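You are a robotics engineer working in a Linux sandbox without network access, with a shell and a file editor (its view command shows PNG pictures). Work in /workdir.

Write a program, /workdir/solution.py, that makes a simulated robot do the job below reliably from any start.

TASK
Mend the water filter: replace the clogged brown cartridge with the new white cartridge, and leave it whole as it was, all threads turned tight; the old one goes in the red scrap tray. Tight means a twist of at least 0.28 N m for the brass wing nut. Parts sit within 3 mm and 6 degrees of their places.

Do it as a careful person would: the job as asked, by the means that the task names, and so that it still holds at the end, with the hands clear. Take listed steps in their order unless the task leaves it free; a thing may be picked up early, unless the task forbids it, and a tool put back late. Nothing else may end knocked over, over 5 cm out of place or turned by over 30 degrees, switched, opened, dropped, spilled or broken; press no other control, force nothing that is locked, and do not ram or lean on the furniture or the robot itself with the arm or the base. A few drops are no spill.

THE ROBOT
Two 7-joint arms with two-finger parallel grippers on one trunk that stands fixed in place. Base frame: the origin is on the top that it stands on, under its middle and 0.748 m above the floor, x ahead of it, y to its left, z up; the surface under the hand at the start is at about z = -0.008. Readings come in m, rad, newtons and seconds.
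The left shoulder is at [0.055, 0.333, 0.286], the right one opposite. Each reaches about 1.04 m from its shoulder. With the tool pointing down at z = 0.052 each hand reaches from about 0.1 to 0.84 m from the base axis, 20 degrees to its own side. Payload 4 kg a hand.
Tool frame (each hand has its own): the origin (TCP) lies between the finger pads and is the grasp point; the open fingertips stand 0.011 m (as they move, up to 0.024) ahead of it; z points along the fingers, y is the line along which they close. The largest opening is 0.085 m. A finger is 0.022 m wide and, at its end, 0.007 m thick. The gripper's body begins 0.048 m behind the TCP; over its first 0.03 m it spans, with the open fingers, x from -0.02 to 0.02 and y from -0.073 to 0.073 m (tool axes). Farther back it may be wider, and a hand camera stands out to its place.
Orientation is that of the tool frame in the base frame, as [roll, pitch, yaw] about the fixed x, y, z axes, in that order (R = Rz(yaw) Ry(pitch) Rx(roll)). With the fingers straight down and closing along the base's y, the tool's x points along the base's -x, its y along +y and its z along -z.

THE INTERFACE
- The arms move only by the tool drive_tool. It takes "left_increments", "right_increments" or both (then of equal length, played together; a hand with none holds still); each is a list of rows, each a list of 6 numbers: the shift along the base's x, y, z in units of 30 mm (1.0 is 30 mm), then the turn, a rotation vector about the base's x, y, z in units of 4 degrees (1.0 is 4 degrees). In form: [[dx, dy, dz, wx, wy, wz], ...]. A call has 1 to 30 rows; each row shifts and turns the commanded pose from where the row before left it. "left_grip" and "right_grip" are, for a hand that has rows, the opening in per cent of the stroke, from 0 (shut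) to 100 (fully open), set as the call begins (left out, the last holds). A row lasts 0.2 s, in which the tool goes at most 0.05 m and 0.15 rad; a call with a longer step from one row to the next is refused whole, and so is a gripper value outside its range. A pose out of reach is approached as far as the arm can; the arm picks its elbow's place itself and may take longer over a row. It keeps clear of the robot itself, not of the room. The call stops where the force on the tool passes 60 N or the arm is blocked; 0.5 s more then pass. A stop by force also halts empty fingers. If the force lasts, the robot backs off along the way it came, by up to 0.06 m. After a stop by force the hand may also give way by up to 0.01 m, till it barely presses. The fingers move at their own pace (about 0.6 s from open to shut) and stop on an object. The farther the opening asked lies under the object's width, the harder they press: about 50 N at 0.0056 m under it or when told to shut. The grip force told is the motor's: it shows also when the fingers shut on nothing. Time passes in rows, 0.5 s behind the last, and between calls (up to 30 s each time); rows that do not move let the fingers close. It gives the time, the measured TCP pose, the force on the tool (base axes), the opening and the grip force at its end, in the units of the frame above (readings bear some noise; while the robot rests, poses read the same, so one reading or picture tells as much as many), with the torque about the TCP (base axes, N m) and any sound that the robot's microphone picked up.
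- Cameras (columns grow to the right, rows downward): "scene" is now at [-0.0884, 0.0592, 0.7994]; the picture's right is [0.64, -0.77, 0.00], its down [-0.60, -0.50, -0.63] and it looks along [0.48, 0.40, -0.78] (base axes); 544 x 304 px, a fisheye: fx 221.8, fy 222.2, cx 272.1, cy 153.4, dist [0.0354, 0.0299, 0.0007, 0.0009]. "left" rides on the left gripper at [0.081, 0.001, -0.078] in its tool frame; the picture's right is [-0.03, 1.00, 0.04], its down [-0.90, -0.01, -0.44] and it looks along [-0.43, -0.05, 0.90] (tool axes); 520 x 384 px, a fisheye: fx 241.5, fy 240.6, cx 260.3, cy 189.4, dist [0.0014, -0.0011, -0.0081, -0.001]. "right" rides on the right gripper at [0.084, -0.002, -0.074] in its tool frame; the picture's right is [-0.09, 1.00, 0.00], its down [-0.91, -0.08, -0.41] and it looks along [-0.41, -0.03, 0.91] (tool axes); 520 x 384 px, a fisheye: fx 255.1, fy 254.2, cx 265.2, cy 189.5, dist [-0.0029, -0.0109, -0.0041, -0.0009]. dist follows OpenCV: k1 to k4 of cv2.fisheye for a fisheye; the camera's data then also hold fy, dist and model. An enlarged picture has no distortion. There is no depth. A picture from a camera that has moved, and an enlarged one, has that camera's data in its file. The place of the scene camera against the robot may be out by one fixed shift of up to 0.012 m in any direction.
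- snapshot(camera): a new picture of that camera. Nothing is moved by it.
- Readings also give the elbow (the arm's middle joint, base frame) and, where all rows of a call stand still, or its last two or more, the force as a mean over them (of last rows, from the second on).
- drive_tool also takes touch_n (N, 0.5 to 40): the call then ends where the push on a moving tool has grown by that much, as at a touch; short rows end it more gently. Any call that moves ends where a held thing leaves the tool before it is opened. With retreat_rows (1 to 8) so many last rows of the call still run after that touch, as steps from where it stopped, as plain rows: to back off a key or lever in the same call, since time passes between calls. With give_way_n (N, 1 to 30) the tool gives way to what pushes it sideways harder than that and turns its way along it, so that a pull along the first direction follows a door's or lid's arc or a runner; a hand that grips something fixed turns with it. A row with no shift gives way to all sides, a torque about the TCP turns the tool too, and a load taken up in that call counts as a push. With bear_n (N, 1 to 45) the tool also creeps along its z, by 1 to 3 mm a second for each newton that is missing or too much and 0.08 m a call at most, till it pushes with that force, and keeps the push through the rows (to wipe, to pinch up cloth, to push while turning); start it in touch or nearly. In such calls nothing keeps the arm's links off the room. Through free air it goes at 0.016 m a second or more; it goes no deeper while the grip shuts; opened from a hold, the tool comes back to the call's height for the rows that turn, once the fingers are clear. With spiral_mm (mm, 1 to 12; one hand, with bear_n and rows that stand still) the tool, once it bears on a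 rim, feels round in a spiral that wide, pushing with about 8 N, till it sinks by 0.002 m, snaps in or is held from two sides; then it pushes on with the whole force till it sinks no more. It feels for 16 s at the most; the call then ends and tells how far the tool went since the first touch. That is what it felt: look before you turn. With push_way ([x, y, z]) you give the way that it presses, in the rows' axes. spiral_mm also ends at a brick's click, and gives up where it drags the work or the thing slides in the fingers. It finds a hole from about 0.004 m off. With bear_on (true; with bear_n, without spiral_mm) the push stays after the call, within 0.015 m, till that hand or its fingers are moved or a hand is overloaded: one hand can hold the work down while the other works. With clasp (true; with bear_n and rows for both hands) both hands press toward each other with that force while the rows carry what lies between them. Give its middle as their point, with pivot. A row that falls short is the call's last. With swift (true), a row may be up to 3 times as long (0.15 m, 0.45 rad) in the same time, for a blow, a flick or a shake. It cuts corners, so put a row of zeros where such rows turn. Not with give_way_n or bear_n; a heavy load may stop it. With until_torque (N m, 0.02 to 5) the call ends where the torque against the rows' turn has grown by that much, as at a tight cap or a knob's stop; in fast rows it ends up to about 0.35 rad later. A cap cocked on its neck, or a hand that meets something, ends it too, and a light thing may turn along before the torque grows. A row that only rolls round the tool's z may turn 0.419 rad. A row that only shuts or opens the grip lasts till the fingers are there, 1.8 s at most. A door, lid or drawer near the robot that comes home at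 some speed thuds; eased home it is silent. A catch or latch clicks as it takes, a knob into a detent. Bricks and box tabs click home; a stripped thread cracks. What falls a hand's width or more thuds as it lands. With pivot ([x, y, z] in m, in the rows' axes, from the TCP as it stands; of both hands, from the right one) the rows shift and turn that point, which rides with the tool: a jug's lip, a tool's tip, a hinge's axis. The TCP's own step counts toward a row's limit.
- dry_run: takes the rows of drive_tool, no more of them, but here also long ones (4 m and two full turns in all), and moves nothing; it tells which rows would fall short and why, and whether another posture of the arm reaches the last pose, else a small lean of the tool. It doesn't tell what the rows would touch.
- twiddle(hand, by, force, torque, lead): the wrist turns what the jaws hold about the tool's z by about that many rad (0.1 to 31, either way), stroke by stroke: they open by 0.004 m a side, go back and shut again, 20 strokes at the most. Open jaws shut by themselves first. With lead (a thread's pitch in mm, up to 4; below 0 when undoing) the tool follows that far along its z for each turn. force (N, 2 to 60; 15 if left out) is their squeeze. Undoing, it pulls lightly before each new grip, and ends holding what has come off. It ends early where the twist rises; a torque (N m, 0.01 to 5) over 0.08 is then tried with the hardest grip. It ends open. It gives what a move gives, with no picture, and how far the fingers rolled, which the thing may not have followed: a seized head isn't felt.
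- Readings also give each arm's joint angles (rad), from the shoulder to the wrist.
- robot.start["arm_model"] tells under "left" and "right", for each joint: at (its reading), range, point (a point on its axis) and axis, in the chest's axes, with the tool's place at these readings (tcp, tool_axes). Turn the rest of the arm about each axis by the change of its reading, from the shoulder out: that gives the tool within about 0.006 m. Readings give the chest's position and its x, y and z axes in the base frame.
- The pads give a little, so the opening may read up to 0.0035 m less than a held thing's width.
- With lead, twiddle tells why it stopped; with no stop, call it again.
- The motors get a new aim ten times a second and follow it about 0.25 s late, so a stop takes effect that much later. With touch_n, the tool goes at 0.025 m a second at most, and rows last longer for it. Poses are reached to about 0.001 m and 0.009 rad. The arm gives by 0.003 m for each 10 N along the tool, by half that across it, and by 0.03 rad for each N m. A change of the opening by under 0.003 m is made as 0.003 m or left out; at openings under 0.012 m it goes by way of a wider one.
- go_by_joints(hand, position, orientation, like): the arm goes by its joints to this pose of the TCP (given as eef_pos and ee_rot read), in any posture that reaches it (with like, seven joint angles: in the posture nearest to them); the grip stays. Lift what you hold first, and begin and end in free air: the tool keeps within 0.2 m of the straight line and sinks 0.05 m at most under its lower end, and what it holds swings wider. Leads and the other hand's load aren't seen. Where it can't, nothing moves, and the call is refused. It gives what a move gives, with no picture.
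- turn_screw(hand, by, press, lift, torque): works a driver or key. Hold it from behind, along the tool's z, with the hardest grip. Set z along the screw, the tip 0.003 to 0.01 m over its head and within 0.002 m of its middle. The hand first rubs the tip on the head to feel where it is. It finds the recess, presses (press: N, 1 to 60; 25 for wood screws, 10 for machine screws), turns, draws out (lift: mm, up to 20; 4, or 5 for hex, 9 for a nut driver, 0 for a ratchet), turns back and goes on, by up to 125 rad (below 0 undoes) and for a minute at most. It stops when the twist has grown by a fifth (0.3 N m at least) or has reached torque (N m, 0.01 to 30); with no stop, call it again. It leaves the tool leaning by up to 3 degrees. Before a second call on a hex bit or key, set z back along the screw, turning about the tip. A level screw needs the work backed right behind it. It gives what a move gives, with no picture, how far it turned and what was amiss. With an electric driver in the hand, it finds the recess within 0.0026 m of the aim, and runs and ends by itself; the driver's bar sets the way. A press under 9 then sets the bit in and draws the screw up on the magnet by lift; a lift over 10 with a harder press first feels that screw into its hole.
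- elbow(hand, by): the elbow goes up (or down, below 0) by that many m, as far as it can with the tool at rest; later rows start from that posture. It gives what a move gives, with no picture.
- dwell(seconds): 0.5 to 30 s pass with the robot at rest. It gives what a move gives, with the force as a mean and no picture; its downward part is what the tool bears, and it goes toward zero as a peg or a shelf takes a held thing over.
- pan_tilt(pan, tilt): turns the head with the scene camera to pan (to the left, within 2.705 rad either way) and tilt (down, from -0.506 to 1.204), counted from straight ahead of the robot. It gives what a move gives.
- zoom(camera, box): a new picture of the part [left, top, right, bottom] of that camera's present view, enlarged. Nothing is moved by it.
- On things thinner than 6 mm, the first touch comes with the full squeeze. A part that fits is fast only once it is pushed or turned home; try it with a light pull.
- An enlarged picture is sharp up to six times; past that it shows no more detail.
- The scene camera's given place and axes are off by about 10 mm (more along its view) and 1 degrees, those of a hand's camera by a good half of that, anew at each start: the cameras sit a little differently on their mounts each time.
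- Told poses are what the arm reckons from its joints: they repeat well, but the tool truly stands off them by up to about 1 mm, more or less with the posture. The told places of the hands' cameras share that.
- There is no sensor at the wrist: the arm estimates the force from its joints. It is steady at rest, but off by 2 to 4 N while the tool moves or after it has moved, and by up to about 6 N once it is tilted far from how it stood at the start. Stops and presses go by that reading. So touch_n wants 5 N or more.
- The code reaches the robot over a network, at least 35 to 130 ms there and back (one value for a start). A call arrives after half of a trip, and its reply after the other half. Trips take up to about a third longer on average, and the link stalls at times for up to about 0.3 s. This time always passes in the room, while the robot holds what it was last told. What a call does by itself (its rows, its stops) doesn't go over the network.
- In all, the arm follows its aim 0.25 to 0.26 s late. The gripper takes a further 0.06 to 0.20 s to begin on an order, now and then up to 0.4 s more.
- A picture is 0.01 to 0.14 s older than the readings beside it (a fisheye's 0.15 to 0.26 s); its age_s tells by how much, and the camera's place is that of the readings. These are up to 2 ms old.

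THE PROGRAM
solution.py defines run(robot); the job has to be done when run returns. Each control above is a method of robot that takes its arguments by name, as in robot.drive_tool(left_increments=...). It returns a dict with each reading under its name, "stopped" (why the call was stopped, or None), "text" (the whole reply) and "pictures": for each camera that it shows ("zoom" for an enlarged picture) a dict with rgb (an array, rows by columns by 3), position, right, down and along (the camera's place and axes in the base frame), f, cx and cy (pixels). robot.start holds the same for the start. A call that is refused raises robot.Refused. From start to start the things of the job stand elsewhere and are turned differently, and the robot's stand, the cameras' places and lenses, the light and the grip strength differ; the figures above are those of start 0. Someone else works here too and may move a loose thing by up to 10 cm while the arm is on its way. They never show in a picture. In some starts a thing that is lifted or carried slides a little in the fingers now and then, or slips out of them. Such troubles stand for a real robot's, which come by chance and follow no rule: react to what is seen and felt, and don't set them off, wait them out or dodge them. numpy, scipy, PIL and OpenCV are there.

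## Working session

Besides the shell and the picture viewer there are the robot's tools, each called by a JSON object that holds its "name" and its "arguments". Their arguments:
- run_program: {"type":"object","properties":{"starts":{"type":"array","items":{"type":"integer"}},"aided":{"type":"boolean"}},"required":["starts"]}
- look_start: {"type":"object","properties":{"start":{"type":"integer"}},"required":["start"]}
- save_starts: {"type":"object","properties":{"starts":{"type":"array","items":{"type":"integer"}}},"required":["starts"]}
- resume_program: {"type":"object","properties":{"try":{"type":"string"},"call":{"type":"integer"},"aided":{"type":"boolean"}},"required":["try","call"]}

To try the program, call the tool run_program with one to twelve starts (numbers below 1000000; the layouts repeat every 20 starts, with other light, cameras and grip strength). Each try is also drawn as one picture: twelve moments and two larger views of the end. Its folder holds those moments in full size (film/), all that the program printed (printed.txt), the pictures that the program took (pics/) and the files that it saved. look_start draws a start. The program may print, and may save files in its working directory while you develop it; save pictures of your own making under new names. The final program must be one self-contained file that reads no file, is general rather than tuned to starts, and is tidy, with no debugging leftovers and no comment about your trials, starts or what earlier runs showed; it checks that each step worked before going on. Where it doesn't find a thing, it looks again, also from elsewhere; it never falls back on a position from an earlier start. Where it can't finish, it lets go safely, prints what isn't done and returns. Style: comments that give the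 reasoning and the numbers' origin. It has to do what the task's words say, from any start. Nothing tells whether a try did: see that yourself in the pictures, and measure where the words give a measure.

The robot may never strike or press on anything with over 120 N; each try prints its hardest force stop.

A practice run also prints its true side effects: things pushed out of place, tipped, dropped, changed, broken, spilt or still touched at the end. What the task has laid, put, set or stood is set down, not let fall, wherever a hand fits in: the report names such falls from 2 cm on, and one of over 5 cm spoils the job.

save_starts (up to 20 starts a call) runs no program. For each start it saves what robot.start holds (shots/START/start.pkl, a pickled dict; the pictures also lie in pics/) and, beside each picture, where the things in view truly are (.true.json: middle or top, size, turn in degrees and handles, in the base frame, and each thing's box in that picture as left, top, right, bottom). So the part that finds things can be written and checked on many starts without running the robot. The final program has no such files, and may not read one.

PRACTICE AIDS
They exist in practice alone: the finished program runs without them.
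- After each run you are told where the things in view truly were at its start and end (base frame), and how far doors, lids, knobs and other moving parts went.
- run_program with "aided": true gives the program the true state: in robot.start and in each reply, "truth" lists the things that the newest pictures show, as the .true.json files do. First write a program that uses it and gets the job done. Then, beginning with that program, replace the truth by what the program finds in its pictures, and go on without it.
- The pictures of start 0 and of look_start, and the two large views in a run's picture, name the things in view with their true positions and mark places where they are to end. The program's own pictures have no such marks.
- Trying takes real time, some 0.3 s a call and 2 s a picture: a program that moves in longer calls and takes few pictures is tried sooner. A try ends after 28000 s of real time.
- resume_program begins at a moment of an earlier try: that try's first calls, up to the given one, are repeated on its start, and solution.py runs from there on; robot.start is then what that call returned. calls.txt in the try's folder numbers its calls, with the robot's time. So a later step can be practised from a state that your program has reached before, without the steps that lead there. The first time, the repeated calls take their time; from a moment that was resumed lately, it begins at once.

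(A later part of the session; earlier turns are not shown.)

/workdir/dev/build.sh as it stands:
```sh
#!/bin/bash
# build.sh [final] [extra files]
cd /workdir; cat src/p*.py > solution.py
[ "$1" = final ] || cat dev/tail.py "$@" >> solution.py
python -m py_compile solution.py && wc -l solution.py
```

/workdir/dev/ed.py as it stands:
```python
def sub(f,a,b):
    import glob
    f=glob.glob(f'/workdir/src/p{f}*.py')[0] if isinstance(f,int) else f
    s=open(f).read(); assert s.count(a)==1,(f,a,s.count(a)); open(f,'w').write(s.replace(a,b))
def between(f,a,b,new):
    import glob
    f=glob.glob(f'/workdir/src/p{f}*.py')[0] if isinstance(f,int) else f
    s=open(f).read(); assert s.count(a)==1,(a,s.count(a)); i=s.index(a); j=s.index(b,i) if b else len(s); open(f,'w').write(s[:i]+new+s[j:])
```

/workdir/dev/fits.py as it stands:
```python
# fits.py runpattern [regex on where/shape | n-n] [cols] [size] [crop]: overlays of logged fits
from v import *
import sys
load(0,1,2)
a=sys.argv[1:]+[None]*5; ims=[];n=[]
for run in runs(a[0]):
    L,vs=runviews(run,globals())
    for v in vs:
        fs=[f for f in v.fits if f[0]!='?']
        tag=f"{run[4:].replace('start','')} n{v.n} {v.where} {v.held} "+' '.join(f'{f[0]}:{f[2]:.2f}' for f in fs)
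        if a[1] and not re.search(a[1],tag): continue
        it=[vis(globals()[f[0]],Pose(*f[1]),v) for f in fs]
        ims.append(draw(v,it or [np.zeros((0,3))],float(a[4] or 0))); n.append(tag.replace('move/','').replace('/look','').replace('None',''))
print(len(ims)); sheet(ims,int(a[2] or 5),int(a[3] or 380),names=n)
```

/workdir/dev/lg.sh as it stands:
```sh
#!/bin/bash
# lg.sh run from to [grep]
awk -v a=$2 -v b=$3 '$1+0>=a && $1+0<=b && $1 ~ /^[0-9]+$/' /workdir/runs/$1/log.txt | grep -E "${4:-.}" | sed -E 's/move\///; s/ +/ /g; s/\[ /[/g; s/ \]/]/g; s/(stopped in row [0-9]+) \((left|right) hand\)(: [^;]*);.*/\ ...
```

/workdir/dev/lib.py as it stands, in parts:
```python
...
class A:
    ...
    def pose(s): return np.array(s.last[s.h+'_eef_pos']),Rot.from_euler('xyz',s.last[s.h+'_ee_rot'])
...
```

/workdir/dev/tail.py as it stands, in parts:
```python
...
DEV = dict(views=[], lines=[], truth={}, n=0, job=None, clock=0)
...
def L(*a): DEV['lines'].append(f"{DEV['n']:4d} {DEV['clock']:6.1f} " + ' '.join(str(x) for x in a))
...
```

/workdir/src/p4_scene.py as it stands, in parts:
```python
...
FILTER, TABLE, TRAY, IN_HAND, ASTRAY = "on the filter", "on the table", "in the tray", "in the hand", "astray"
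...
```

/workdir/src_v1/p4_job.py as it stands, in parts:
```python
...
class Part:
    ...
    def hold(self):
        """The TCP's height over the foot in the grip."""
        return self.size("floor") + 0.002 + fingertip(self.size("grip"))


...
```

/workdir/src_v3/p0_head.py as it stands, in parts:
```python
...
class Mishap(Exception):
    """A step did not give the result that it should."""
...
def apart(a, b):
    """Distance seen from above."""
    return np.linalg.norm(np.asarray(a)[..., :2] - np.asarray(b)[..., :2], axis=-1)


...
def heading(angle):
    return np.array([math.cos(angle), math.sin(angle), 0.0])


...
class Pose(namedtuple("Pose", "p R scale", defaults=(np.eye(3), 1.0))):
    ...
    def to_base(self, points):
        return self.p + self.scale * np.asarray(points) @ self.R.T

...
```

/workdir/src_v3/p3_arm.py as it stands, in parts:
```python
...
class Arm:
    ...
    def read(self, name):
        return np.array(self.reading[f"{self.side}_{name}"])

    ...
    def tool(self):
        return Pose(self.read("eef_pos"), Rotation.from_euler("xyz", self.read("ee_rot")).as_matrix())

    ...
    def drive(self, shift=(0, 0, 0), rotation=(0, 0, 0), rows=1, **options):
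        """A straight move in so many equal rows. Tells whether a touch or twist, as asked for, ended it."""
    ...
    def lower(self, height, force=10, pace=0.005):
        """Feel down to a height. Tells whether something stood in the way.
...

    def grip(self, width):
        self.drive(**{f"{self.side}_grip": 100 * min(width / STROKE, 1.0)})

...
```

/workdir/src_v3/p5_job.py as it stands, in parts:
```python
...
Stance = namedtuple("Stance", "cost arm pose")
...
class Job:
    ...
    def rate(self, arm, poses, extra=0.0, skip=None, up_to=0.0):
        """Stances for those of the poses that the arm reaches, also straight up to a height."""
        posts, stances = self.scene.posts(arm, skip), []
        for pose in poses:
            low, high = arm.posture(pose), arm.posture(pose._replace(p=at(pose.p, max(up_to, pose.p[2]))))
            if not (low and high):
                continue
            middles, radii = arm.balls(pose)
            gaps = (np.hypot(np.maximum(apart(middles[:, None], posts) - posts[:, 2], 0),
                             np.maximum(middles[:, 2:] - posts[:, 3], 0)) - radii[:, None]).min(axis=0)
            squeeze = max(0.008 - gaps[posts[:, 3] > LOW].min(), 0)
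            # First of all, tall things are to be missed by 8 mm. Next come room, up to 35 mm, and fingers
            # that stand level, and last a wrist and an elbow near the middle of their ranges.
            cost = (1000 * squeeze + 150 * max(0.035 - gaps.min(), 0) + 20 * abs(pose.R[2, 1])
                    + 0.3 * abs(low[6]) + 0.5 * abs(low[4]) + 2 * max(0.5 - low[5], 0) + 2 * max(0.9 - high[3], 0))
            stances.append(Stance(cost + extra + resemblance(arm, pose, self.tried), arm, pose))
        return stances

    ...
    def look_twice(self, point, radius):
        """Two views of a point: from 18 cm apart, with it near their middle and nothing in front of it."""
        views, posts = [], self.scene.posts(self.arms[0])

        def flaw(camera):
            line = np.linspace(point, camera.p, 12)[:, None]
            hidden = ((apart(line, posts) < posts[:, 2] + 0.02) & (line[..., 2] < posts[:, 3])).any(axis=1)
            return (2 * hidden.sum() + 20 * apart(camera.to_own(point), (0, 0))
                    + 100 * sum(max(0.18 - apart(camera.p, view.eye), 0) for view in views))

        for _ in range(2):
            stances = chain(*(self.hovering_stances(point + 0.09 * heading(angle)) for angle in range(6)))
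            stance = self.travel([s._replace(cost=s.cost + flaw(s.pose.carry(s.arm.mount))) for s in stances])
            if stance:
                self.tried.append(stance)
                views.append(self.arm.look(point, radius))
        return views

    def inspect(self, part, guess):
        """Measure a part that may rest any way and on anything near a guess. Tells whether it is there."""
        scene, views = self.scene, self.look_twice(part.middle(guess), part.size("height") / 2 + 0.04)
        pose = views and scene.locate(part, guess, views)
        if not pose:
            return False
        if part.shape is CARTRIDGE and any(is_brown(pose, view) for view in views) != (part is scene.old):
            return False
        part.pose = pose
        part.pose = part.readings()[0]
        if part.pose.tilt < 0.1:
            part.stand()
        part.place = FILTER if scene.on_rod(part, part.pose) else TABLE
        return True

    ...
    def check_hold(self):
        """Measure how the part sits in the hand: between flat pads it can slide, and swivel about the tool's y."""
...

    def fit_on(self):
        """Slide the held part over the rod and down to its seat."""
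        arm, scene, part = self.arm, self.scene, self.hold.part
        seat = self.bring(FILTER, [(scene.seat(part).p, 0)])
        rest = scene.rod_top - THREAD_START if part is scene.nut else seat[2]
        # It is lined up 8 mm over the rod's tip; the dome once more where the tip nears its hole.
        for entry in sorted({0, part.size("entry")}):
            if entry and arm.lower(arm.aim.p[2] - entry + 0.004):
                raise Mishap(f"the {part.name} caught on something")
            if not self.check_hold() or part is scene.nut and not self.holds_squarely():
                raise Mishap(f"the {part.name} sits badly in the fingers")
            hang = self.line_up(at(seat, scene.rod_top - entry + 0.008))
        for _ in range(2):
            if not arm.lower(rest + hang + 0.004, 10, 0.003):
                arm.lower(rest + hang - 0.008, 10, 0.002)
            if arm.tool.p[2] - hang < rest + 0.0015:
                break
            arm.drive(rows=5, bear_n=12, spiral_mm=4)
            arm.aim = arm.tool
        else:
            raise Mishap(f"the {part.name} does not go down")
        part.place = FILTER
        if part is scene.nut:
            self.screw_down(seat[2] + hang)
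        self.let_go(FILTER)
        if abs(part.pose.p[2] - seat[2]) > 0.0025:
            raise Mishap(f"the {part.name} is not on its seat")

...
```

{"name": "run_program", "arguments": {"starts": [120,122,126,127,128,129,131,132,134,136], "aided": true}}

```text
start 120: the program ran to its end; ended at 698 s after 384 calls; force stops 0; side effects: none; picture: runs/023_start120/film.png
truly, at the start (base frame, m): white cartridge middle [0.131, 0.24, 0.037], turned 86.0 degrees; black sealing cap middle [0.37, 0.235, 0.131], turned -146.0 degrees; clear filter dome middle [0.37, 0.235, 0.103], turned -146.0 degrees; brass wing nut middle [0.37, 0.235, 0.18], turned -146.0 degrees; clogged brown cartridge middle [0.37, 0.235, 0.082], turned -146.0 degrees; bore scrap top [0.589, 0.36, -0.004], turned -140.0 degrees; leaflet middle [0.498, -0.083, 0.119], turned -162.0 degrees
truly, at the end (base frame, m): white cartridge middle [0.371, 0.236, 0.082], turned 87.0 degrees; black sealing cap middle [0.371, 0.236, 0.131], turned 129.0 degrees; clear filter dome middle [0.37, 0.235, 0.103], turned -151.0 degrees; brass wing nut middle [0.37, 0.235, 0.18], turned 155.0 degrees; clogged brown cartridge middle [0.59, 0.359, 0.041], turned 103.0 degrees; bore scrap top [0.589, 0.36, -0.004], turned -140.0 degrees
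382 The filter is mended
end 384 698.4

start 122: the program ran to its end; ended at 789 s after 409 calls; force stops 0; side effects: none; picture: runs/023_start122/film.png
truly, at the start (base frame, m): white cartridge middle [0.285, -0.23, 0.039], turned -70.0 degrees; black sealing cap middle [0.289, -0.019, 0.14], turned -87.0 degrees; clear filter dome middle [0.289, -0.019, 0.11], turned -87.0 degrees; brass wing nut middle [0.289, -0.019, 0.195], turned -61.0 degrees; clogged brown cartridge middle [0.289, -0.019, 0.087], turned -87.0 degrees; bore scrap top [0.292, 0.235, -0.006], turned -80.0 degrees; leaflet middle [0.504, 0.001, 0.127], turned -95.0 degrees
truly, at the end (base frame, m): white cartridge middle [0.288, -0.019, 0.087], turned 55.0 degrees; black sealing cap middle [0.288, -0.019, 0.14], turned -89.0 degrees; clear filter dome middle [0.288, -0.019, 0.11], turned -87.0 degrees; brass wing nut middle [0.289, -0.019, 0.193], turned -6.0 degrees; clogged brown cartridge middle [0.295, 0.237, 0.043], turned 64.0 degrees; bore scrap top [0.293, 0.236, -0.006], turned -80.0 degrees
407 The filter is mended
end 409 789.1

start 126: the program ran to its end; ended at 999 s after 504 calls; force stops 0; side effects: none; picture: runs/023_start126/film.png
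truly, at the start (base frame, m): white cartridge middle [0.416, 0.196, 0.04], turned -158.0 degrees; black sealing cap middle [0.503, 0.077, 0.135], turned -177.0 degrees; clear filter dome middle [0.503, 0.077, 0.106], turned -177.0 degrees; brass wing nut middle [0.503, 0.077, 0.186], turned -41.0 degrees; clogged brown cartridge middle [0.503, 0.077, 0.085], turned -177.0 degrees; bore scrap top [0.753, 0.087, -0.002], turned 165.0 degrees; leaflet middle [0.431, -0.188, 0.123], turned -167.0 degrees
truly, at the end (base frame, m): white cartridge middle [0.502, 0.077, 0.085], turned -28.0 degrees; black sealing cap middle [0.502, 0.077, 0.135], turned -97.0 degrees; clear filter dome middle [0.503, 0.076, 0.106], turned -177.0 degrees; brass wing nut middle [0.503, 0.077, 0.185], turned -62.0 degrees; clogged brown cartridge middle [0.752, 0.084, 0.044], turned -113.0 degrees; bore scrap top [0.753, 0.087, -0.002], turned 165.0 degrees
166 : the held thing left the tool
190 : the held thing left the tool
213 : the held thing left the tool
310 : it sank and bears again, or is held from two sides
502 The filter is mended
end 504 998.9

start 127: the program ran to its end; ended at 766 s after 391 calls; force stops 0; side effects: none; picture: runs/023_start127/film.png
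truly, at the start (base frame, m): white cartridge middle [0.212, -0.2, 0.045], turned -61.0 degrees; black sealing cap middle [0.238, -0.056, 0.147], turned -87.0 degrees; clear filter dome middle [0.238, -0.056, 0.116], turned -87.0 degrees; brass wing nut middle [0.238, -0.056, 0.202], turned 134.0 degrees; clogged brown cartridge middle [0.238, -0.056, 0.093], turned -87.0 degrees; bore scrap top [0.195, 0.206, 0.001], turned -74.0 degrees; leaflet middle [0.574, -0.082, 0.137], turned -90.0 degrees; red scrap tray middle [0.195, 0.206, 0.012], turned -74.0 degrees
truly, at the end (base frame, m): white cartridge middle [0.238, -0.055, 0.093], turned -121.0 degrees; black sealing cap middle [0.238, -0.056, 0.147], turned -87.0 degrees; clear filter dome middle [0.238, -0.055, 0.116], turned 172.0 degrees; brass wing nut middle [0.238, -0.056, 0.2], turned 109.0 degrees; clogged brown cartridge middle [0.197, 0.206, 0.05], turned 173.0 degrees; bore scrap top [0.195, 0.206, 0.001], turned -74.0 degrees
267 : the dome is not where it should be
389 The filter is mended
end 391 766.1

start 128: the program ran to its end; ended at 749 s after 392 calls; force stops 0; side effects: none; picture: runs/023_start128/film.png
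truly, at the start (base frame, m): white cartridge middle [0.065, -0.219, 0.041], turned 16.0 degrees; black sealing cap middle [0.266, -0.088, 0.131], turned -89.0 degrees; clear filter dome middle [0.266, -0.088, 0.104], turned -89.0 degrees; brass wing nut middle [0.266, -0.088, 0.179], turned -142.0 degrees; clogged brown cartridge middle [0.266, -0.088, 0.084], turned -89.0 degrees; bore scrap top [0.243, 0.188, 0.001], turned -72.0 degrees; leaflet middle [0.535, -0.042, 0.129], turned -101.0 degrees
truly, at the end (base frame, m): white cartridge middle [0.266, -0.088, 0.084], turned 7.0 degrees; black sealing cap middle [0.266, -0.089, 0.131], turned -88.0 degrees; clear filter dome middle [0.265, -0.087, 0.104], turned -94.0 degrees; brass wing nut middle [0.266, -0.088, 0.178], turned 126.0 degrees; clogged brown cartridge middle [0.245, 0.19, 0.045], turned 160.0 degrees; bore scrap top [0.243, 0.188, 0.001], turned -72.0 degrees
390 The filter is mended
end 392 749.3

start 129: the program ran to its end; ended at 649 s after 350 calls; force stops 0; side effects: none; picture: runs/023_start129/film.png
truly, at the start (base frame, m): white cartridge middle [0.242, -0.169, 0.041], turned -115.0 degrees; black sealing cap middle [0.22, -0.027, 0.135], turned -89.0 degrees; clear filter dome middle [0.22, -0.027, 0.107], turned -89.0 degrees; brass wing nut middle [0.22, -0.027, 0.186], turned 93.0 degrees; clogged brown cartridge middle [0.22, -0.027, 0.085], turned -89.0 degrees; bore scrap top [0.228, 0.217, -0.001], turned -105.0 degrees; leaflet middle [0.517, -0.105, 0.135], turned -92.0 degrees; red scrap tray middle [0.228, 0.217, 0.011], turned -105.0 degrees
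truly, at the end (base frame, m): white cartridge middle [0.221, -0.027, 0.085], turned 157.0 degrees; black sealing cap middle [0.221, -0.027, 0.135], turned -88.0 degrees; clear filter dome middle [0.22, -0.026, 0.107], turned -89.0 degrees; brass wing nut middle [0.22, -0.027, 0.184], turned 143.0 degrees; clogged brown cartridge middle [0.229, 0.217, 0.045], turned -136.0 degrees; bore scrap top [0.228, 0.217, -0.001], turned -105.0 degrees
348 The filter is mended
end 350 649.3

start 131: the program ran to its end; ended at 659 s after 380 calls; force stops 0; side effects: none; picture: runs/023_start131/film.png
truly, at the start (base frame, m): white cartridge middle [0.426, -0.011, 0.043], turned -75.0 degrees; black sealing cap middle [0.573, 0.001, 0.14], turned -179.0 degrees; clear filter dome middle [0.573, 0.001, 0.111], turned -179.0 degrees; brass wing nut middle [0.573, 0.001, 0.191], turned -17.0 degrees; clogged brown cartridge middle [0.573, 0.001, 0.089], turned -179.0 degrees; bore scrap top [0.844, 0.028, 0.0], turned 172.0 degrees; leaflet middle [0.535, -0.294, 0.138], turned -180.0 degrees
truly, at the end (base frame, m): white cartridge middle [0.572, 0.001, 0.089], turned 39.0 degrees; black sealing cap middle [0.572, 0.001, 0.14], turned 180.0 degrees; clear filter dome middle [0.572, 0.001, 0.111], turned -179.0 degrees; brass wing nut middle [0.573, 0.001, 0.191], turned 62.0 degrees; clogged brown cartridge middle [0.839, 0.027, 0.047], turned -168.0 degrees; bore scrap top [0.845, 0.028, 0.0], turned 172.0 degrees
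378 The filter is mended
end 380 659.1

start 132: the program ran to its end; ended at 672 s after 365 calls; force stops 0; side effects: none; picture: runs/023_start132/film.png
truly, at the start (base frame, m): white cartridge middle [0.342, -0.228, 0.038], turned -58.0 degrees; black sealing cap middle [0.279, -0.071, 0.128], turned -87.0 degrees; clear filter dome middle [0.279, -0.071, 0.101], turned -87.0 degrees; brass wing nut middle [0.279, -0.071, 0.176], turned 13.0 degrees; clogged brown cartridge middle [0.279, -0.071, 0.081], turned -87.0 degrees; bore scrap top [0.24, 0.178, -0.001], turned -74.0 degrees; red scrap tray middle [0.24, 0.178, 0.01], turned -74.0 degrees; leaflet middle [0.556, -0.158, 0.121], turned -92.0 degrees
truly, at the end (base frame, m): white cartridge middle [0.279, -0.071, 0.081], turned -73.0 degrees; black sealing cap middle [0.28, -0.071, 0.128], turned -85.0 degrees; clear filter dome middle [0.279, -0.071, 0.101], turned -88.0 degrees; brass wing nut middle [0.279, -0.071, 0.174], turned 106.0 degrees; clogged brown cartridge middle [0.242, 0.178, 0.042], turned 162.0 degrees; bore scrap top [0.24, 0.178, -0.001], turned -74.0 degrees
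363 The filter is mended
end 365 671.5

start 134: the program ran to its end; ended at 776 s after 403 calls; force stops 0; side effects: none; picture: runs/023_start134/film.png
truly, at the start (base frame, m): white cartridge middle [0.137, -0.234, 0.043], turned -63.0 degrees; black sealing cap middle [0.319, -0.022, 0.144], turned -85.0 degrees; clear filter dome middle [0.319, -0.022, 0.114], turned -85.0 degrees; brass wing nut middle [0.319, -0.022, 0.198], turned -85.0 degrees; clogged brown cartridge middle [0.319, -0.022, 0.091], turned -85.0 degrees; bore scrap top [0.319, 0.252, -0.002], turned -91.0 degrees; red scrap tray middle [0.319, 0.252, 0.009], turned -91.0 degrees
truly, at the end (base frame, m): white cartridge middle [0.32, -0.023, 0.091], turned -80.0 degrees; black sealing cap middle [0.32, -0.023, 0.144], turned -85.0 degrees; clear filter dome middle [0.319, -0.023, 0.114], turned -90.0 degrees; brass wing nut middle [0.319, -0.022, 0.198], turned 30.0 degrees; clogged brown cartridge middle [0.322, 0.251, 0.047], turned 160.0 degrees; bore scrap top [0.319, 0.252, -0.002], turned -91.0 degrees
281 : the dome is not where it should be
401 The filter is mended
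end 403 776.0

start 136: the program ran to its end; ended at 667 s after 380 calls; force stops 0; side effects: none; picture: runs/023_start136/film.png
truly, at the start (base frame, m): white cartridge middle [0.442, 0.114, 0.041], turned -83.0 degrees; black sealing cap middle [0.463, 0.026, 0.136], turned -176.0 degrees; clear filter dome middle [0.463, 0.026, 0.107], turned -176.0 degrees; brass wing nut middle [0.463, 0.026, 0.186], turned -176.0 degrees; clogged brown cartridge middle [0.463, 0.026, 0.086], turned -176.0 degrees; bore scrap top [0.701, 0.05, -0.002], turned -165.0 degrees; leaflet middle [0.396, -0.328, 0.132], turned -165.0 degrees
truly, at the end (base frame, m): white cartridge middle [0.463, 0.025, 0.086], turned -136.0 degrees; black sealing cap middle [0.464, 0.026, 0.136], turned -176.0 degrees; clear filter dome middle [0.463, 0.026, 0.107], turned -175.0 degrees; brass wing nut middle [0.463, 0.026, 0.186], turned 166.0 degrees; clogged brown cartridge middle [0.698, 0.05, 0.045], turned 14.0 degrees; bore scrap top [0.701, 0.05, -0.002], turned -165.0 degrees
378 The filter is mended
end 380 666.7
```

```bash
cd /workdir; dev/lg.sh 023_start126 300 312 | cut -c1-175; grep -E '^ *310 ' runs/023_start126/log.txt | head -1 | cut -c150-500; for s in 126 127 134; do dev/lg.sh 023_start$s 0 999 'MOVED|INSPECT|PRINT|REFUSED' | cut -c1-130; done; for s in 120 122 128 129 131 132 136; do dev/lg.sh 023_start$s 0 999 'MOVED|INSPECT|REFUSED' | cut -c1-130 | sed "s/^/$s: /"; done
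```

```text
300 fit_on/bring/swing/swing l [502. 76.5 292.8] F [0 0 0] T 0.12 w 51.9 held[-17 0 29] tilt4 yaw-75 
300 STANCE 21 (1.0, 'left', 'lean', 0.6, 'twist', -2.0)
301 fit_on/check_hold/look_at_hand/look l [501.9 76.7 292.9] F [0 1 0] T 0.13 w 51.9 held[-17 0 28] tilt4 yaw-75 
302 FIT fit_on/check_hold CARTRIDGE [-39.8 -0. 68.3] tilt 149.8 s 0.991 share 0.75
303 fit_on/line_up/move l [501.5 76.9 273.1] F [-1 0 0] T 0.16 w 51.9 held[-17 0 28] tilt0 yaw-74 
304 fit_on/lower/move l [501.8 76. 182.7] F [1 1 -1] T 0.1 w 51.9 held[-19 0 32] tilt3 yaw-74 
305 fit_on/lower/move l [502.2 76.9 134.] F [1 1 0] T 0.32 w 51.9 held[-18 0 31] tilt3 yaw-74 stopped in row 20: TOUCH
306 fit_on/lower/move l [502.9 76.8 132.3] F [2 1 -1] T 0.09 w 51.9 held[-18 0 31] tilt2 yaw-75 stopped in row 3: TOUCH
307 fit_on/lower/move l [502.9 77. 123.] F [3 1 1] T 0.1 w 51.9 held[-18 0 31] tilt2 yaw-75 
308 fit_on/lower/move l [503. 76.8 122.2] F [2 1 0] T 0.15 w 51.9 held[-18 0 31] tilt2 yaw-75 stopped in row 5: TOUCH
309 fit_on/lower/move l [503. 76.8 122.2] F [1 0 0] T 0.13 w 51.9 held[-18 0 31] tilt2 yaw-75 stopped in row 4: TOUCH
310 fit_on l [499. 74.9 121.7] F [3 2 0] T 0.1 w 51.9 held[-18 0 31] tilt1 yaw-75 the left tool went since the first touch: [-0.0037, -0.0016, -0.0003] stopped in row 5: it sa
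310 PRINT Trying again: stopped in row 5: it sank and bears again, or is held from two sides
311 recover l [499. 74.9 121.7] F [2 1 0] T 0.1 w 51.9 held[-18 0 31] tilt1 yaw-75 
312 set_down/bring/rise/move l [498.7 74.9 293.9] F [1 1 -2] T -0.02 w 51.9 held[-18 0 31] tilt1 yaw-75 
ool went since the first touch: [-0.0037, -0.0016, -0.0003] stopped in row 5 (left hand): it sank and bears again, or is held from two sides; the commanded pose is now the measured one stopped in row 5 (left hand): it sank and bears again, or is held from two sides; the commanded pose is now the measured one
166 PRINT Trying again: stopped (left hand): the held thing left the tool; the commanded pose is now the measured one
178 INSPECT True cap on the table guess [402. 14. 7.] err [0. -1. -1.] tilt 0 true [0.402, 0.016, 0.006] 0
190 PRINT Trying again: stopped in row 4: the held thing left the tool
202 INSPECT True cap on the table guess [408. 5. 7.] err [0. -1. -0.] tilt 0 true [0.408, 0.006, 0.006] 0
213 PRINT Trying again: stopped in row 6: the held thing left the tool
225 INSPECT True cap on the table guess [406. 5. 7.] err [-0. -2. -0.] tilt 0 true [0.407, 0.007, 0.006] 0
310 PRINT Trying again: stopped in row 5: it sank and bears again, or is held from two sides
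502 PRINT The filter is mended, and the old cartridge is in the tray.
265 MOVED clear filter dome [0.425, 0.259, 0.068] -> [0.503, 0.211, 0.068] tilt 0
267 PRINT Trying again: the dome is not where it should be
279 INSPECT True dome on the table guess [501. 211. 71.] err [-1. -1. 2.] tilt 0 true [0.503, 0.211, 0.068] 0
389 PRINT The filter is mended, and the old cartridge is in the tray.
279 MOVED clear filter dome [0.154, -0.078, 0.066] -> [0.204, -0.116, 0.066] tilt 0
281 PRINT Trying again: the dome is not where it should be
293 INSPECT True dome on the table guess [203. -117. 66.] err [-0. -1. -1.] tilt 0 true [0.204, -0.116, 0.066] 0
401 PRINT The filter is mended, and the old cartridge is in the tray.
```

```bash
cd /workdir && dev/lg.sh 023_start126 293 299 | cut -c1-150; dev/lg.sh 023_start126 340 365 'fit_on' | cut -c1-150 | head -9;  dev/lg.sh 023_start126 0 30 'FIT' | tail -3; grep -h "^ *30[456] " runs/023_start126/log.txt | grep -o 'q \[[^]]*\]'
```

```text
293 grasp/move l [416.9 196.5 122.3] F [-2 0 -1] T -0.44 w 85.2 
294 grasp/grip l [416.5 195.4 122.1] F [-2 0 -1] T -0.33 w 67.2 
295 grasp/lower/move l [416.4 195.8 72.6] F [-3 0 0] T -0.35 w 67.2 
296 grasp/close_on/grip l [416.3 195.9 73.] F [-2 0 0] T -0.22 w 52.5 
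297 grasp/move l [416.1 196.1 103.2] F [-1 0 -4] T -0.05 w 52.5 held[-18 0 28] tilt0 yaw-72 
298 fit_on/bring/rise/move l [416.2 195.6 294.4] F [-1 1 -2] T -0.1 w 52.5 held[-18 0 28] tilt0 yaw-72 
299 fit_on/bring/swing/swing l [434.4 130.6 292.7] F [0 0 -2] T 0.0 w 52.5 held[-18 0 28] tilt56 yaw-81 
342 fit_on/bring/rise/move l [426.6 226.4 294.5] F [-1 1 -3] T -0.13 w 53.7 held[-19 0 27] tilt0 yaw-63 
343 fit_on/bring/swing/swing l [442.8 146.1 293.6] F [-1 1 -3] T 0.01 w 53.7 held[-19 0 27] tilt58 yaw-75 
344 fit_on/bring/swing/swing l [501.7 76.1 293.1] F [0 -1 -1] T -0.06 w 53.7 held[-19 1 27] tilt1 yaw-64 
345 fit_on/check_hold/look_at_hand/look l [501.7 76.3 293.1] F [0 -1 -1] T -0.05 w 53.7 held[-19 0 27] tilt1 yaw-64 
346 FIT fit_on/check_hold CARTRIDGE [-44.9 -0.2 64.6] tilt 145.6 s 0.991 share 0.67
347 fit_on/line_up/move l [501.7 76.3 272.7] F [-1 0 0] T 0.26 w 53.7 held[-20 0 27] tilt1 yaw-64 
348 fit_on/lower/move l [501.5 76.3 182.3] F [0 -1 0] T 0.18 w 53.7 held[-19 0 27] tilt1 yaw-64 
349 fit_on/lower/move l [501.3 75.8 120.] F [1 -1 0] T 0.0 w 53.7 held[-19 0 27] tilt1 yaw-64 
350 fit_on/lower/move l [501.7 76.4 118.2] F [0 -1 1] T -0.01 w 53.7 held[-19 0 27] tilt0 yaw-63 stopped in row 6: TOUCH
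26 FIT survey/measure_filter KNOB_TOP [502.2 76.3 173.3] tilt 0.0 s 0.991 share 0.47
26 FIT survey/measure_filter NUT [502.4 76. 175.8] tilt 0.0 s 0.991 share 0.89
26 FIT survey/measure_filter NUT [502.3 76.5 175.5] tilt 0.0 s 0.991 share 0.52
q [ 0.3  0.8 -0.   1.2 -0.4  1.5  2.3]
q [ 0.3  0.9 -0.   1.2 -0.4  1.4  2.4]
q [ 0.3  0.9 -0.   1.2 -0.4  1.4  2.4]
```

```bash
cd /workdir/dev && cat > e.py <<'E'
from ed import *
between(5,'''        for _ in range(2):
            if not arm.lower(rest + hang''','''        part.place = FILTER
        if part is scene.nut:''','''        for stuck in (False, True, True):
            if stuck:
                arm.feel_round()
            if not arm.lower(rest + hang + 0.004, 10, 0.003):
                arm.lower(rest + hang - 0.008, 10, 0.002)
            # A part that seems to stop short may only have slid down in the fingers.
            if self.is_down_at(rest) or self.check_hold() and self.is_down_at(rest):
                break
        else:
            raise Mishap(f"the {part.name} does not go down")
''')
sub(5,'''    def fit_on(self):''','''    def is_down_at(self, height):
        return self.arm.tool.to_base(self.hold.pose.p)[2] < height + 0.0015

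    def fit_on(self):''')
sub(3,'''    def grip(self, width):''','''    def feel_round(self):
        """Bear down lightly and spiral by 4 mm for a hole. The robot ends that with a stop however it goes."""
        with suppress(Mishap):
            self.drive(rows=5, bear_n=12, spiral_mm=4, push_way=[0, 0, -1])
        self.aim = self.tool

    def grip(self, width):''')
sub(5,'''            stances.append(Stance(cost + extra + resemblance''','''            if self.hold:  # a long turn of the wrist tips the load on the way
                cost += 0.4 * abs(low[6] - arm.read("joint angles")[6])
            stances.append(Stance(cost + extra + resemblance''')
E
python e.py; cat > miss.py <<'E'
# fault injection (dev only): line each part up 2.5-4 mm off the rod on the first try
_line_up = Job.line_up; MISSED = {}
def line_up_x(j, place):
    if 'rng' not in DEV: DEV['rng'] = np.random.default_rng(int(abs(j.arms[0].mount.p[0]) * 1e7))
    g = DEV['rng']; p = j.hold.part
    if apart(place, j.scene.base.p) < .001:
        MISSED[p.name] = MISSED.get(p.name, 0) + 1
        if MISSED[p.name] == 1 + (p.name == 'dome'):
            d = g.uniform(.0025, .004) * (1.7 if 'cart' in p.name else 1) * heading(g.uniform(0, 6.28)); L('MISS', p.name, np.round(d * 1000, 1)); place = place + d
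    return _line_up(j, place)
Job.line_up = line_up_x
E
cd ..; dev/build.sh dev/miss.py
```

```text
1692 solution.py
```

{"name": "run_program", "arguments": {"starts": [121,123,124,125,130,133], "aided": true}}

```text
start 121: the program ran to its end; ended at 810 s after 438 calls; force stops 0; side effects: none; picture: runs/024_start121/film.png
truly, at the start (base frame, m): white cartridge middle [0.292, -0.2, 0.037], turned -159.0 degrees; black sealing cap middle [0.299, -0.041, 0.131], turned -91.0 degrees; clear filter dome middle [0.299, -0.041, 0.102], turned -91.0 degrees; brass wing nut middle [0.299, -0.041, 0.18], turned -91.0 degrees; clogged brown cartridge middle [0.299, -0.041, 0.081], turned -91.0 degrees; bore scrap top [0.297, 0.209, -0.004], turned -87.0 degrees; leaflet middle [0.579, -0.007, 0.124], turned -105.0 degrees; red scrap tray middle [0.297, 0.209, 0.007], turned -87.0 degrees
truly, at the end (base frame, m): white cartridge middle [0.3, -0.042, 0.081], turned 176.0 degrees; black sealing cap middle [0.3, -0.042, 0.131], turned -99.0 degrees; clear filter dome middle [0.3, -0.042, 0.102], turned -91.0 degrees; brass wing nut middle [0.299, -0.041, 0.18], turned -22.0 degrees; clogged brown cartridge middle [0.298, 0.206, 0.041], turned 63.0 degrees; bore scrap top [0.297, 0.209, -0.004], turned -87.0 degrees
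272 : the cap is not where it should be
436 The filter is mended
end 438 810.4

start 123: the program ran to its end; ended at 676 s after 375 calls; force stops 0; side effects: none; picture: runs/024_start123/film.png
truly, at the start (base frame, m): white cartridge middle [0.207, -0.174, 0.041], turned 147.0 degrees; black sealing cap middle [0.322, -0.114, 0.138], turned -79.0 degrees; clear filter dome middle [0.322, -0.114, 0.109], turned -79.0 degrees; brass wing nut middle [0.322, -0.114, 0.19], turned 180.0 degrees; clogged brown cartridge middle [0.322, -0.114, 0.087], turned -79.0 degrees; bore scrap top [0.267, 0.151, -0.002], turned -82.0 degrees; leaflet middle [0.573, -0.106, 0.124], turned -76.0 degrees; red scrap tray middle [0.267, 0.151, 0.008], turned -82.0 degrees
truly, at the end (base frame, m): white cartridge middle [0.323, -0.114, 0.087], turned -130.0 degrees; black sealing cap middle [0.323, -0.114, 0.138], turned -80.0 degrees; clear filter dome middle [0.322, -0.113, 0.109], turned -86.0 degrees; brass wing nut middle [0.322, -0.114, 0.189], turned 23.0 degrees; clogged brown cartridge middle [0.269, 0.149, 0.045], turned -84.0 degrees; bore scrap top [0.267, 0.151, -0.002], turned -82.0 degrees
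373 The filter is mended
end 375 675.7

start 124: the program ran to its end; ended at 802 s after 452 calls; force stops 0; side effects: none; picture: runs/024_start124/film.png
truly, at the start (base frame, m): white cartridge middle [0.171, 0.064, 0.035], turned 52.0 degrees; black sealing cap middle [0.336, 0.176, 0.123], turned -138.0 degrees; clear filter dome middle [0.336, 0.176, 0.096], turned -138.0 degrees; brass wing nut middle [0.336, 0.176, 0.169], turned -138.0 degrees; clogged brown cartridge middle [0.336, 0.176, 0.077], turned -138.0 degrees; bore scrap top [0.521, 0.346, -0.003], turned -120.0 degrees; leaflet middle [0.594, -0.025, 0.131], turned -126.0 degrees
truly, at the end (base frame, m): white cartridge middle [0.336, 0.176, 0.077], turned 40.0 degrees; black sealing cap middle [0.337, 0.175, 0.123], turned -149.0 degrees; clear filter dome middle [0.336, 0.175, 0.096], turned -137.0 degrees; brass wing nut middle [0.336, 0.176, 0.169], turned 174.0 degrees; clogged brown cartridge middle [0.52, 0.345, 0.039], turned -39.0 degrees; bore scrap top [0.521, 0.346, -0.003], turned -120.0 degrees
230 : the new cartridge is not where it should be
450 The filter is mended
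end 452 802.1

start 125: the program ran to its end; ended at 642 s after 367 calls; force stops 0; side effects: none; picture: runs/024_start125/film.png
truly, at the start (base frame, m): white cartridge middle [0.184, -0.228, 0.039], turned -156.0 degrees; black sealing cap middle [0.259, -0.026, 0.133], turned -101.0 degrees; clear filter dome middle [0.259, -0.026, 0.105], turned -101.0 degrees; brass wing nut middle [0.259, -0.026, 0.182], turned -101.0 degrees; clogged brown cartridge middle [0.259, -0.026, 0.084], turned -101.0 degrees; bore scrap top [0.327, 0.232, -0.002], turned -84.0 degrees; red scrap tray middle [0.327, 0.232, 0.009], turned -84.0 degrees
truly, at the end (base frame, m): white cartridge middle [0.26, -0.026, 0.084], turned -139.0 degrees; black sealing cap middle [0.26, -0.026, 0.133], turned -100.0 degrees; clear filter dome middle [0.26, -0.026, 0.105], turned -126.0 degrees; brass wing nut middle [0.259, -0.026, 0.182], turned -124.0 degrees; clogged brown cartridge middle [0.331, 0.229, 0.043], turned -36.0 degrees; bore scrap top [0.327, 0.232, -0.002], turned -84.0 degrees
365 The filter is mended
end 367 642.1

start 130: the program ran to its end; ended at 773 s after 449 calls; force stops 0; side effects: none; picture: runs/024_start130/film.png
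truly, at the start (base frame, m): white cartridge middle [0.287, -0.232, 0.034], turned 127.0 degrees; black sealing cap middle [0.31, -0.037, 0.125], turned -85.0 degrees; clear filter dome middle [0.31, -0.037, 0.098], turned -85.0 degrees; brass wing nut middle [0.31, -0.037, 0.172], turned -85.0 degrees; clogged brown cartridge middle [0.31, -0.037, 0.077], turned -85.0 degrees; bore scrap top [0.308, 0.205, -0.006], turned -82.0 degrees; red scrap tray middle [0.308, 0.205, 0.006], turned -82.0 degrees
truly, at the end (base frame, m): white cartridge middle [0.31, -0.036, 0.077], turned 128.0 degrees; black sealing cap middle [0.31, -0.037, 0.125], turned -70.0 degrees; clear filter dome middle [0.309, -0.037, 0.098], turned -129.0 degrees; brass wing nut middle [0.31, -0.037, 0.172], turned 17.0 degrees; clogged brown cartridge middle [0.309, 0.207, 0.038], turned -16.0 degrees; bore scrap top [0.308, 0.205, -0.006], turned -82.0 degrees
196 : the left arm finds no way to put the old cartridge in the tray
447 The filter is mended
end 449 773.2

start 133: the program ran to its end; ended at 1368 s after 706 calls; force stops 0; side effects: none; picture: runs/024_start133/film.png
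truly, at the start (base frame, m): white cartridge middle [0.329, 0.35, 0.04], turned -88.0 degrees; black sealing cap middle [0.362, 0.185, 0.14], turned -148.0 degrees; clear filter dome middle [0.362, 0.185, 0.11], turned -148.0 degrees; brass wing nut middle [0.362, 0.185, 0.192], turned -148.0 degrees; clogged brown cartridge middle [0.362, 0.185, 0.087], turned -148.0 degrees; bore scrap top [0.573, 0.321, -0.004], turned -164.0 degrees; leaflet middle [0.513, -0.048, 0.127], turned -138.0 degrees; red scrap tray middle [0.573, 0.321, 0.007], turned -164.0 degrees
truly, at the end (base frame, m): white cartridge middle [0.361, 0.185, 0.087], turned -97.0 degrees; black sealing cap middle [0.362, 0.186, 0.14], turned -141.0 degrees; clear filter dome middle [0.362, 0.186, 0.11], turned -153.0 degrees; brass wing nut middle [0.362, 0.185, 0.192], turned -95.0 degrees; clogged brown cartridge middle [0.575, 0.323, 0.044], turned -155.0 degrees; bore scrap top [0.573, 0.321, -0.004], turned -164.0 degrees
185 : the held thing left the tool
280 : the held thing left the tool
305 : the held thing left the tool
704 The filter is mended
end 706 1367.8
```

```bash
cd /workdir; for s in 121 123 124 125 130 133; do echo == $s;  dev/lg.sh 024_start$s 0 999 'MISS|feel_round' | sed -E 's/ F .*touch:/ went/; s/stopped in row//' | cut -c1-140 | tr '\n' ' ' | sed -E 's/[0-9]+ MISS/\n/g; s/fit_on.feel_round . \[[^]]*\]//g; s/it sank and bears again[^0-9]*/sank/g' | grep went; done; Q=1 dev/lg.sh 024_start130 190 199 | cut -c1-150 | (head -8; echo ...; tail -5);  dev/lg.sh 024_start133 0 999 'MOVED|INSPECT|PRINT|REFUSED' | cut -c1-130
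```

```text
== 121
 new cartridge [-3.8 -2.4 0.] 255  went [0.0028, 0.0022, -0.0138]  5: it sank 
 cap [3.7 -1. 0.] 305  went [-0.0033, 0.0016, -0.0632]  5: it sank  
 dome [0.6 -3.4 0.] 339  went [0.0002, 0.0007, -0.019]  5: it sank and  
 wing nut [3. -0.8 0.] 371  went [-0.0035, 0.0017, -0.0051]  5: it sank a 
== 123
 new cartridge [0.8 -5.9 0.] 226  went [0.0003, 0.0064, -0.0142]  5: it san 
 cap [-0.2 3.7 0.] 257  went [0.0013, -0.0036, -0.0654]  5: it sa 
 wing nut [-2.8 2.7 0.] 319  went [0.0031, -0.0024, -0.0066]  5: it sank  
== 124
 new cartridge [3.8 -2.2 0.] 271  went [-0.0013, 0.0026, -0.0127]  5: it s 
 cap [-1.6 2. 0.] 304  went [0.0011, -0.0013, -0.0396]  5: it sank  
 dome [-1.3 -3.3 0.] 338  went [0.0008, 0.002, -0.0301]  5: it sank an 
 wing nut [2.3 -1.4 0.] 370  went [-0.0022, 0.0023, -0.0039]  5: it sank a 
== 125
 new cartridge [5.1 4.1 0.] 225  went [-0.0045, -0.0035, -0.0137]  5: it sa 
 cap [3.1 -1.6 0.] 256  went [-0.0023, 0.0023, -0.0629]  5: it sank and 
== 130
 cap [1.8 3.1 0.] 309  went [-0.0021, -0.0033, -0.0608]  5: it sank a 
 wing nut [-2.9 2.6 0.] 373  went [0.0023, -0.0041, -0.0054]  5: it sank a 
== 133
 new cartridge [3.1 3. 0.] 558  went [-0.004, -0.0031, -0.0144]  5: it san 
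 cap [2.5 2.2 0.] 590  went [-0.0029, -0.0019, -0.067]  5: it sank and  
 wing nut [2. 2.7 0.] 652  went [-0.0018, -0.0035, -0.0068]  5: it sank an 
190 grasp/lower/move l [309.7 -36.9 108.3] F [2 -1 2] T 0.18 w 66.3 q [0.7 0.9 -0.1 1.3 -0.2 1.5 2.7] 
191 grasp/close_on/grip l [309.9 -37. 108.7] F [2 -1 3] T 0.17 w 50.3 q [0.7 0.9 -0.1 1.3 -0.2 1.5 2.7] 
192 grasp/move l [310. -37.1 139.] F [3 -1 1] T -0.04 w 50.3 q [0.7 0.9 -0.1 1.3 -0.3 1.5 2.7] held[-17 0 26] tilt0 yaw-72 
193 scrap/set_down/find_tray/search/hover/rise/move l [309.7 -36.3 279.7] F [2 -1 0] T -0.03 w 50.3 q [0.7 0.7 -0.1 1.1 -0.3 1.9 2.6] held[-18 -1 25] 
194 scrap/set_down/find_tray/search/hover/swing l [460.5 326. 279.] F [3 0 0] T -0.06 w 50.3 q [-0.2 0.6 -0. 1.3 -0.3 1.8 2.6] held[-18 0 25] tilt0 ya
195 scrap/set_down/find_tray/search/overlook/look l [460.5 325.9 278.9] F [3 0 0] T -0.06 w 50.3 q [-0.2 0.6 -0. 1.3 -0.3 1.8 2.6] held[-18 0 25] tilt
196 STANCE 0 None
196 PRINT Trying again: the left arm finds no way to put the old cartridge in the tray
...
185 PRINT Trying again: stopped (left hand): the held thing left the tool; the commanded pose is now the measured one
196 INSPECT True old cartridge on the table guess [638. 485. 22.] err [-0. 1. 1.] tilt 90 true [0.639, 0.484, 0.021] 90
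220 MOVED clogged brown cartridge [0.57, 0.545, 0.02] -> [0.566, 0.549, 0.021] tilt 90
232 INSPECT True old cartridge on the table guess [566. 550. 22.] err [0. 1. 1.] tilt 90 true [0.566, 0.549, 0.021] 90
267 INSPECT True old cartridge on the table guess [570. 547. 22.] err [1. 1. 1.] tilt 90 true [0.57, 0.546, 0.02] 90
280 PRINT Trying again: stopped in row 9: the held thing left the tool
292 INSPECT True old cartridge on the table guess [581. 553. 22.] err [0. 1. 1.] tilt 90 true [0.581, 0.551, 0.021] 90
305 PRINT Trying again: stopped in row 10: the held thing left the tool
317 INSPECT True old cartridge on the table guess [613. 574. 22.] err [0. 1. 1.] tilt 90 true [0.613, 0.572, 0.021] 90
342 MOVED clogged brown cartridge [0.57, 0.545, 0.02] -> [0.576, 0.53, 0.02] tilt 90
353 INSPECT True old cartridge on the table guess [575. 532. 22.] err [1. 2. 0.] tilt 90 true [0.575, 0.53, 0.021] 90
388 INSPECT True old cartridge on the table guess [569. 547. 22.] err [1. 1. 1.] tilt 90 true [0.569, 0.546, 0.021] 90
423 INSPECT True old cartridge on the table guess [571. 544. 22.] err [0. 2. 1.] tilt 90 true [0.571, 0.542, 0.021] 90
447 MOVED clogged brown cartridge [0.57, 0.545, 0.02] -> [0.565, 0.556, 0.021] tilt 90
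458 INSPECT True old cartridge on the table guess [565. 558. 22.] err [0. 2. 1.] tilt 90 true [0.565, 0.556, 0.021] 90
483 MOVED clogged brown cartridge [0.506, 0.53, 0.044] -> [0.512, 0.519, 0.04] tilt 180
704 PRINT The filter is mended, and the old cartridge is in the tray.
```

```bash
cd /workdir && dev/lg.sh 024_start133 196 490 'STANCE|check_hold' | grep -v look | cut -c1-130 | head -12; cd dev; export OMP_NUM_THREADS=1 OPENBLAS_NUM_THREADS=1; cat maps.py; python fits.py '024*' '^(130 n(196|[0-9]|1[0-2])|133 n([0-9]|1[0-2]|22[2-6])) ' 4 420
```

```text
197 STANCE 13 (5.1, 'left', 'lean', -0.33, 'twist', 2.75)
211 STANCE 125 (7.6, 'left', 'lean', -0.33, 'twist', 0.4)
214 FIT set_down/check_hold CARTRIDGE [25.7 -0. 1.3] tilt 70.8 s 1.035 share 0.86
227 STANCE 257 (0.9, 'left', 'lean', 0.0, 'twist', -0.21)
230 STANCE 257 (1.2, 'left', 'lean', 0.0, 'twist', 1.47)
233 STANCE 14 (1.6, 'left', 'lean', -0.18, 'twist', 0.39)
246 STANCE 125 (6.7, 'left', 'lean', -0.18, 'twist', 0.0)
249 FIT set_down/check_hold CARTRIDGE [27.5 -0.1 7.6] tilt 79.6 s 1.035 share 0.86
262 STANCE 257 (0.9, 'left', 'lean', 0.0, 'twist', -0.21)
265 STANCE 257 (1.2, 'left', 'lean', 0.0, 'twist', 1.47)
268 STANCE 8 (1.4, 'left', 'lean', -0.18, 'twist', -0.0)
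287 STANCE 244 (1.0, 'left', 'lean', 0.0, 'twist', -0.21)
from v import *
import sys
load()
ims=[];n=[]
for pat in sys.argv[1:]:
  for run in runs(pat):
    L,vs=runviews(run,globals())
    P=Plan(vs[0],AHEAD,.75); im=cv2.resize(np.clip(P.rgb,0,255).astype(np.uint8),None,fx=2,fy=2)
    px=lambda p:tuple(((np.array(p)[:2]-P.places[0,0,:2])/.002).astype(int))
    for w in L['walls']: cv2.circle(im,px(w),2,(255,0,0),-1)
    t=L['truth'].get('leaflet')
    if t:
        a=math.radians(t['yaw']); c=np.array(t['centre'])
        cv2.polylines(im,[np.array([px(c+i*t['size'][0]/2*heading(a)+k*t['size'][1]/2*heading(a+math.pi/2)) for i,k in((1,1),(1,-1),(-1,-1),(-1,1))])],True,(0,255,0),2)
    ims.append(im[::-1,::-1].transpose(1,0,2)[20:600]); n.append(run)
sheet(ims,3,500,names=n)
11
```

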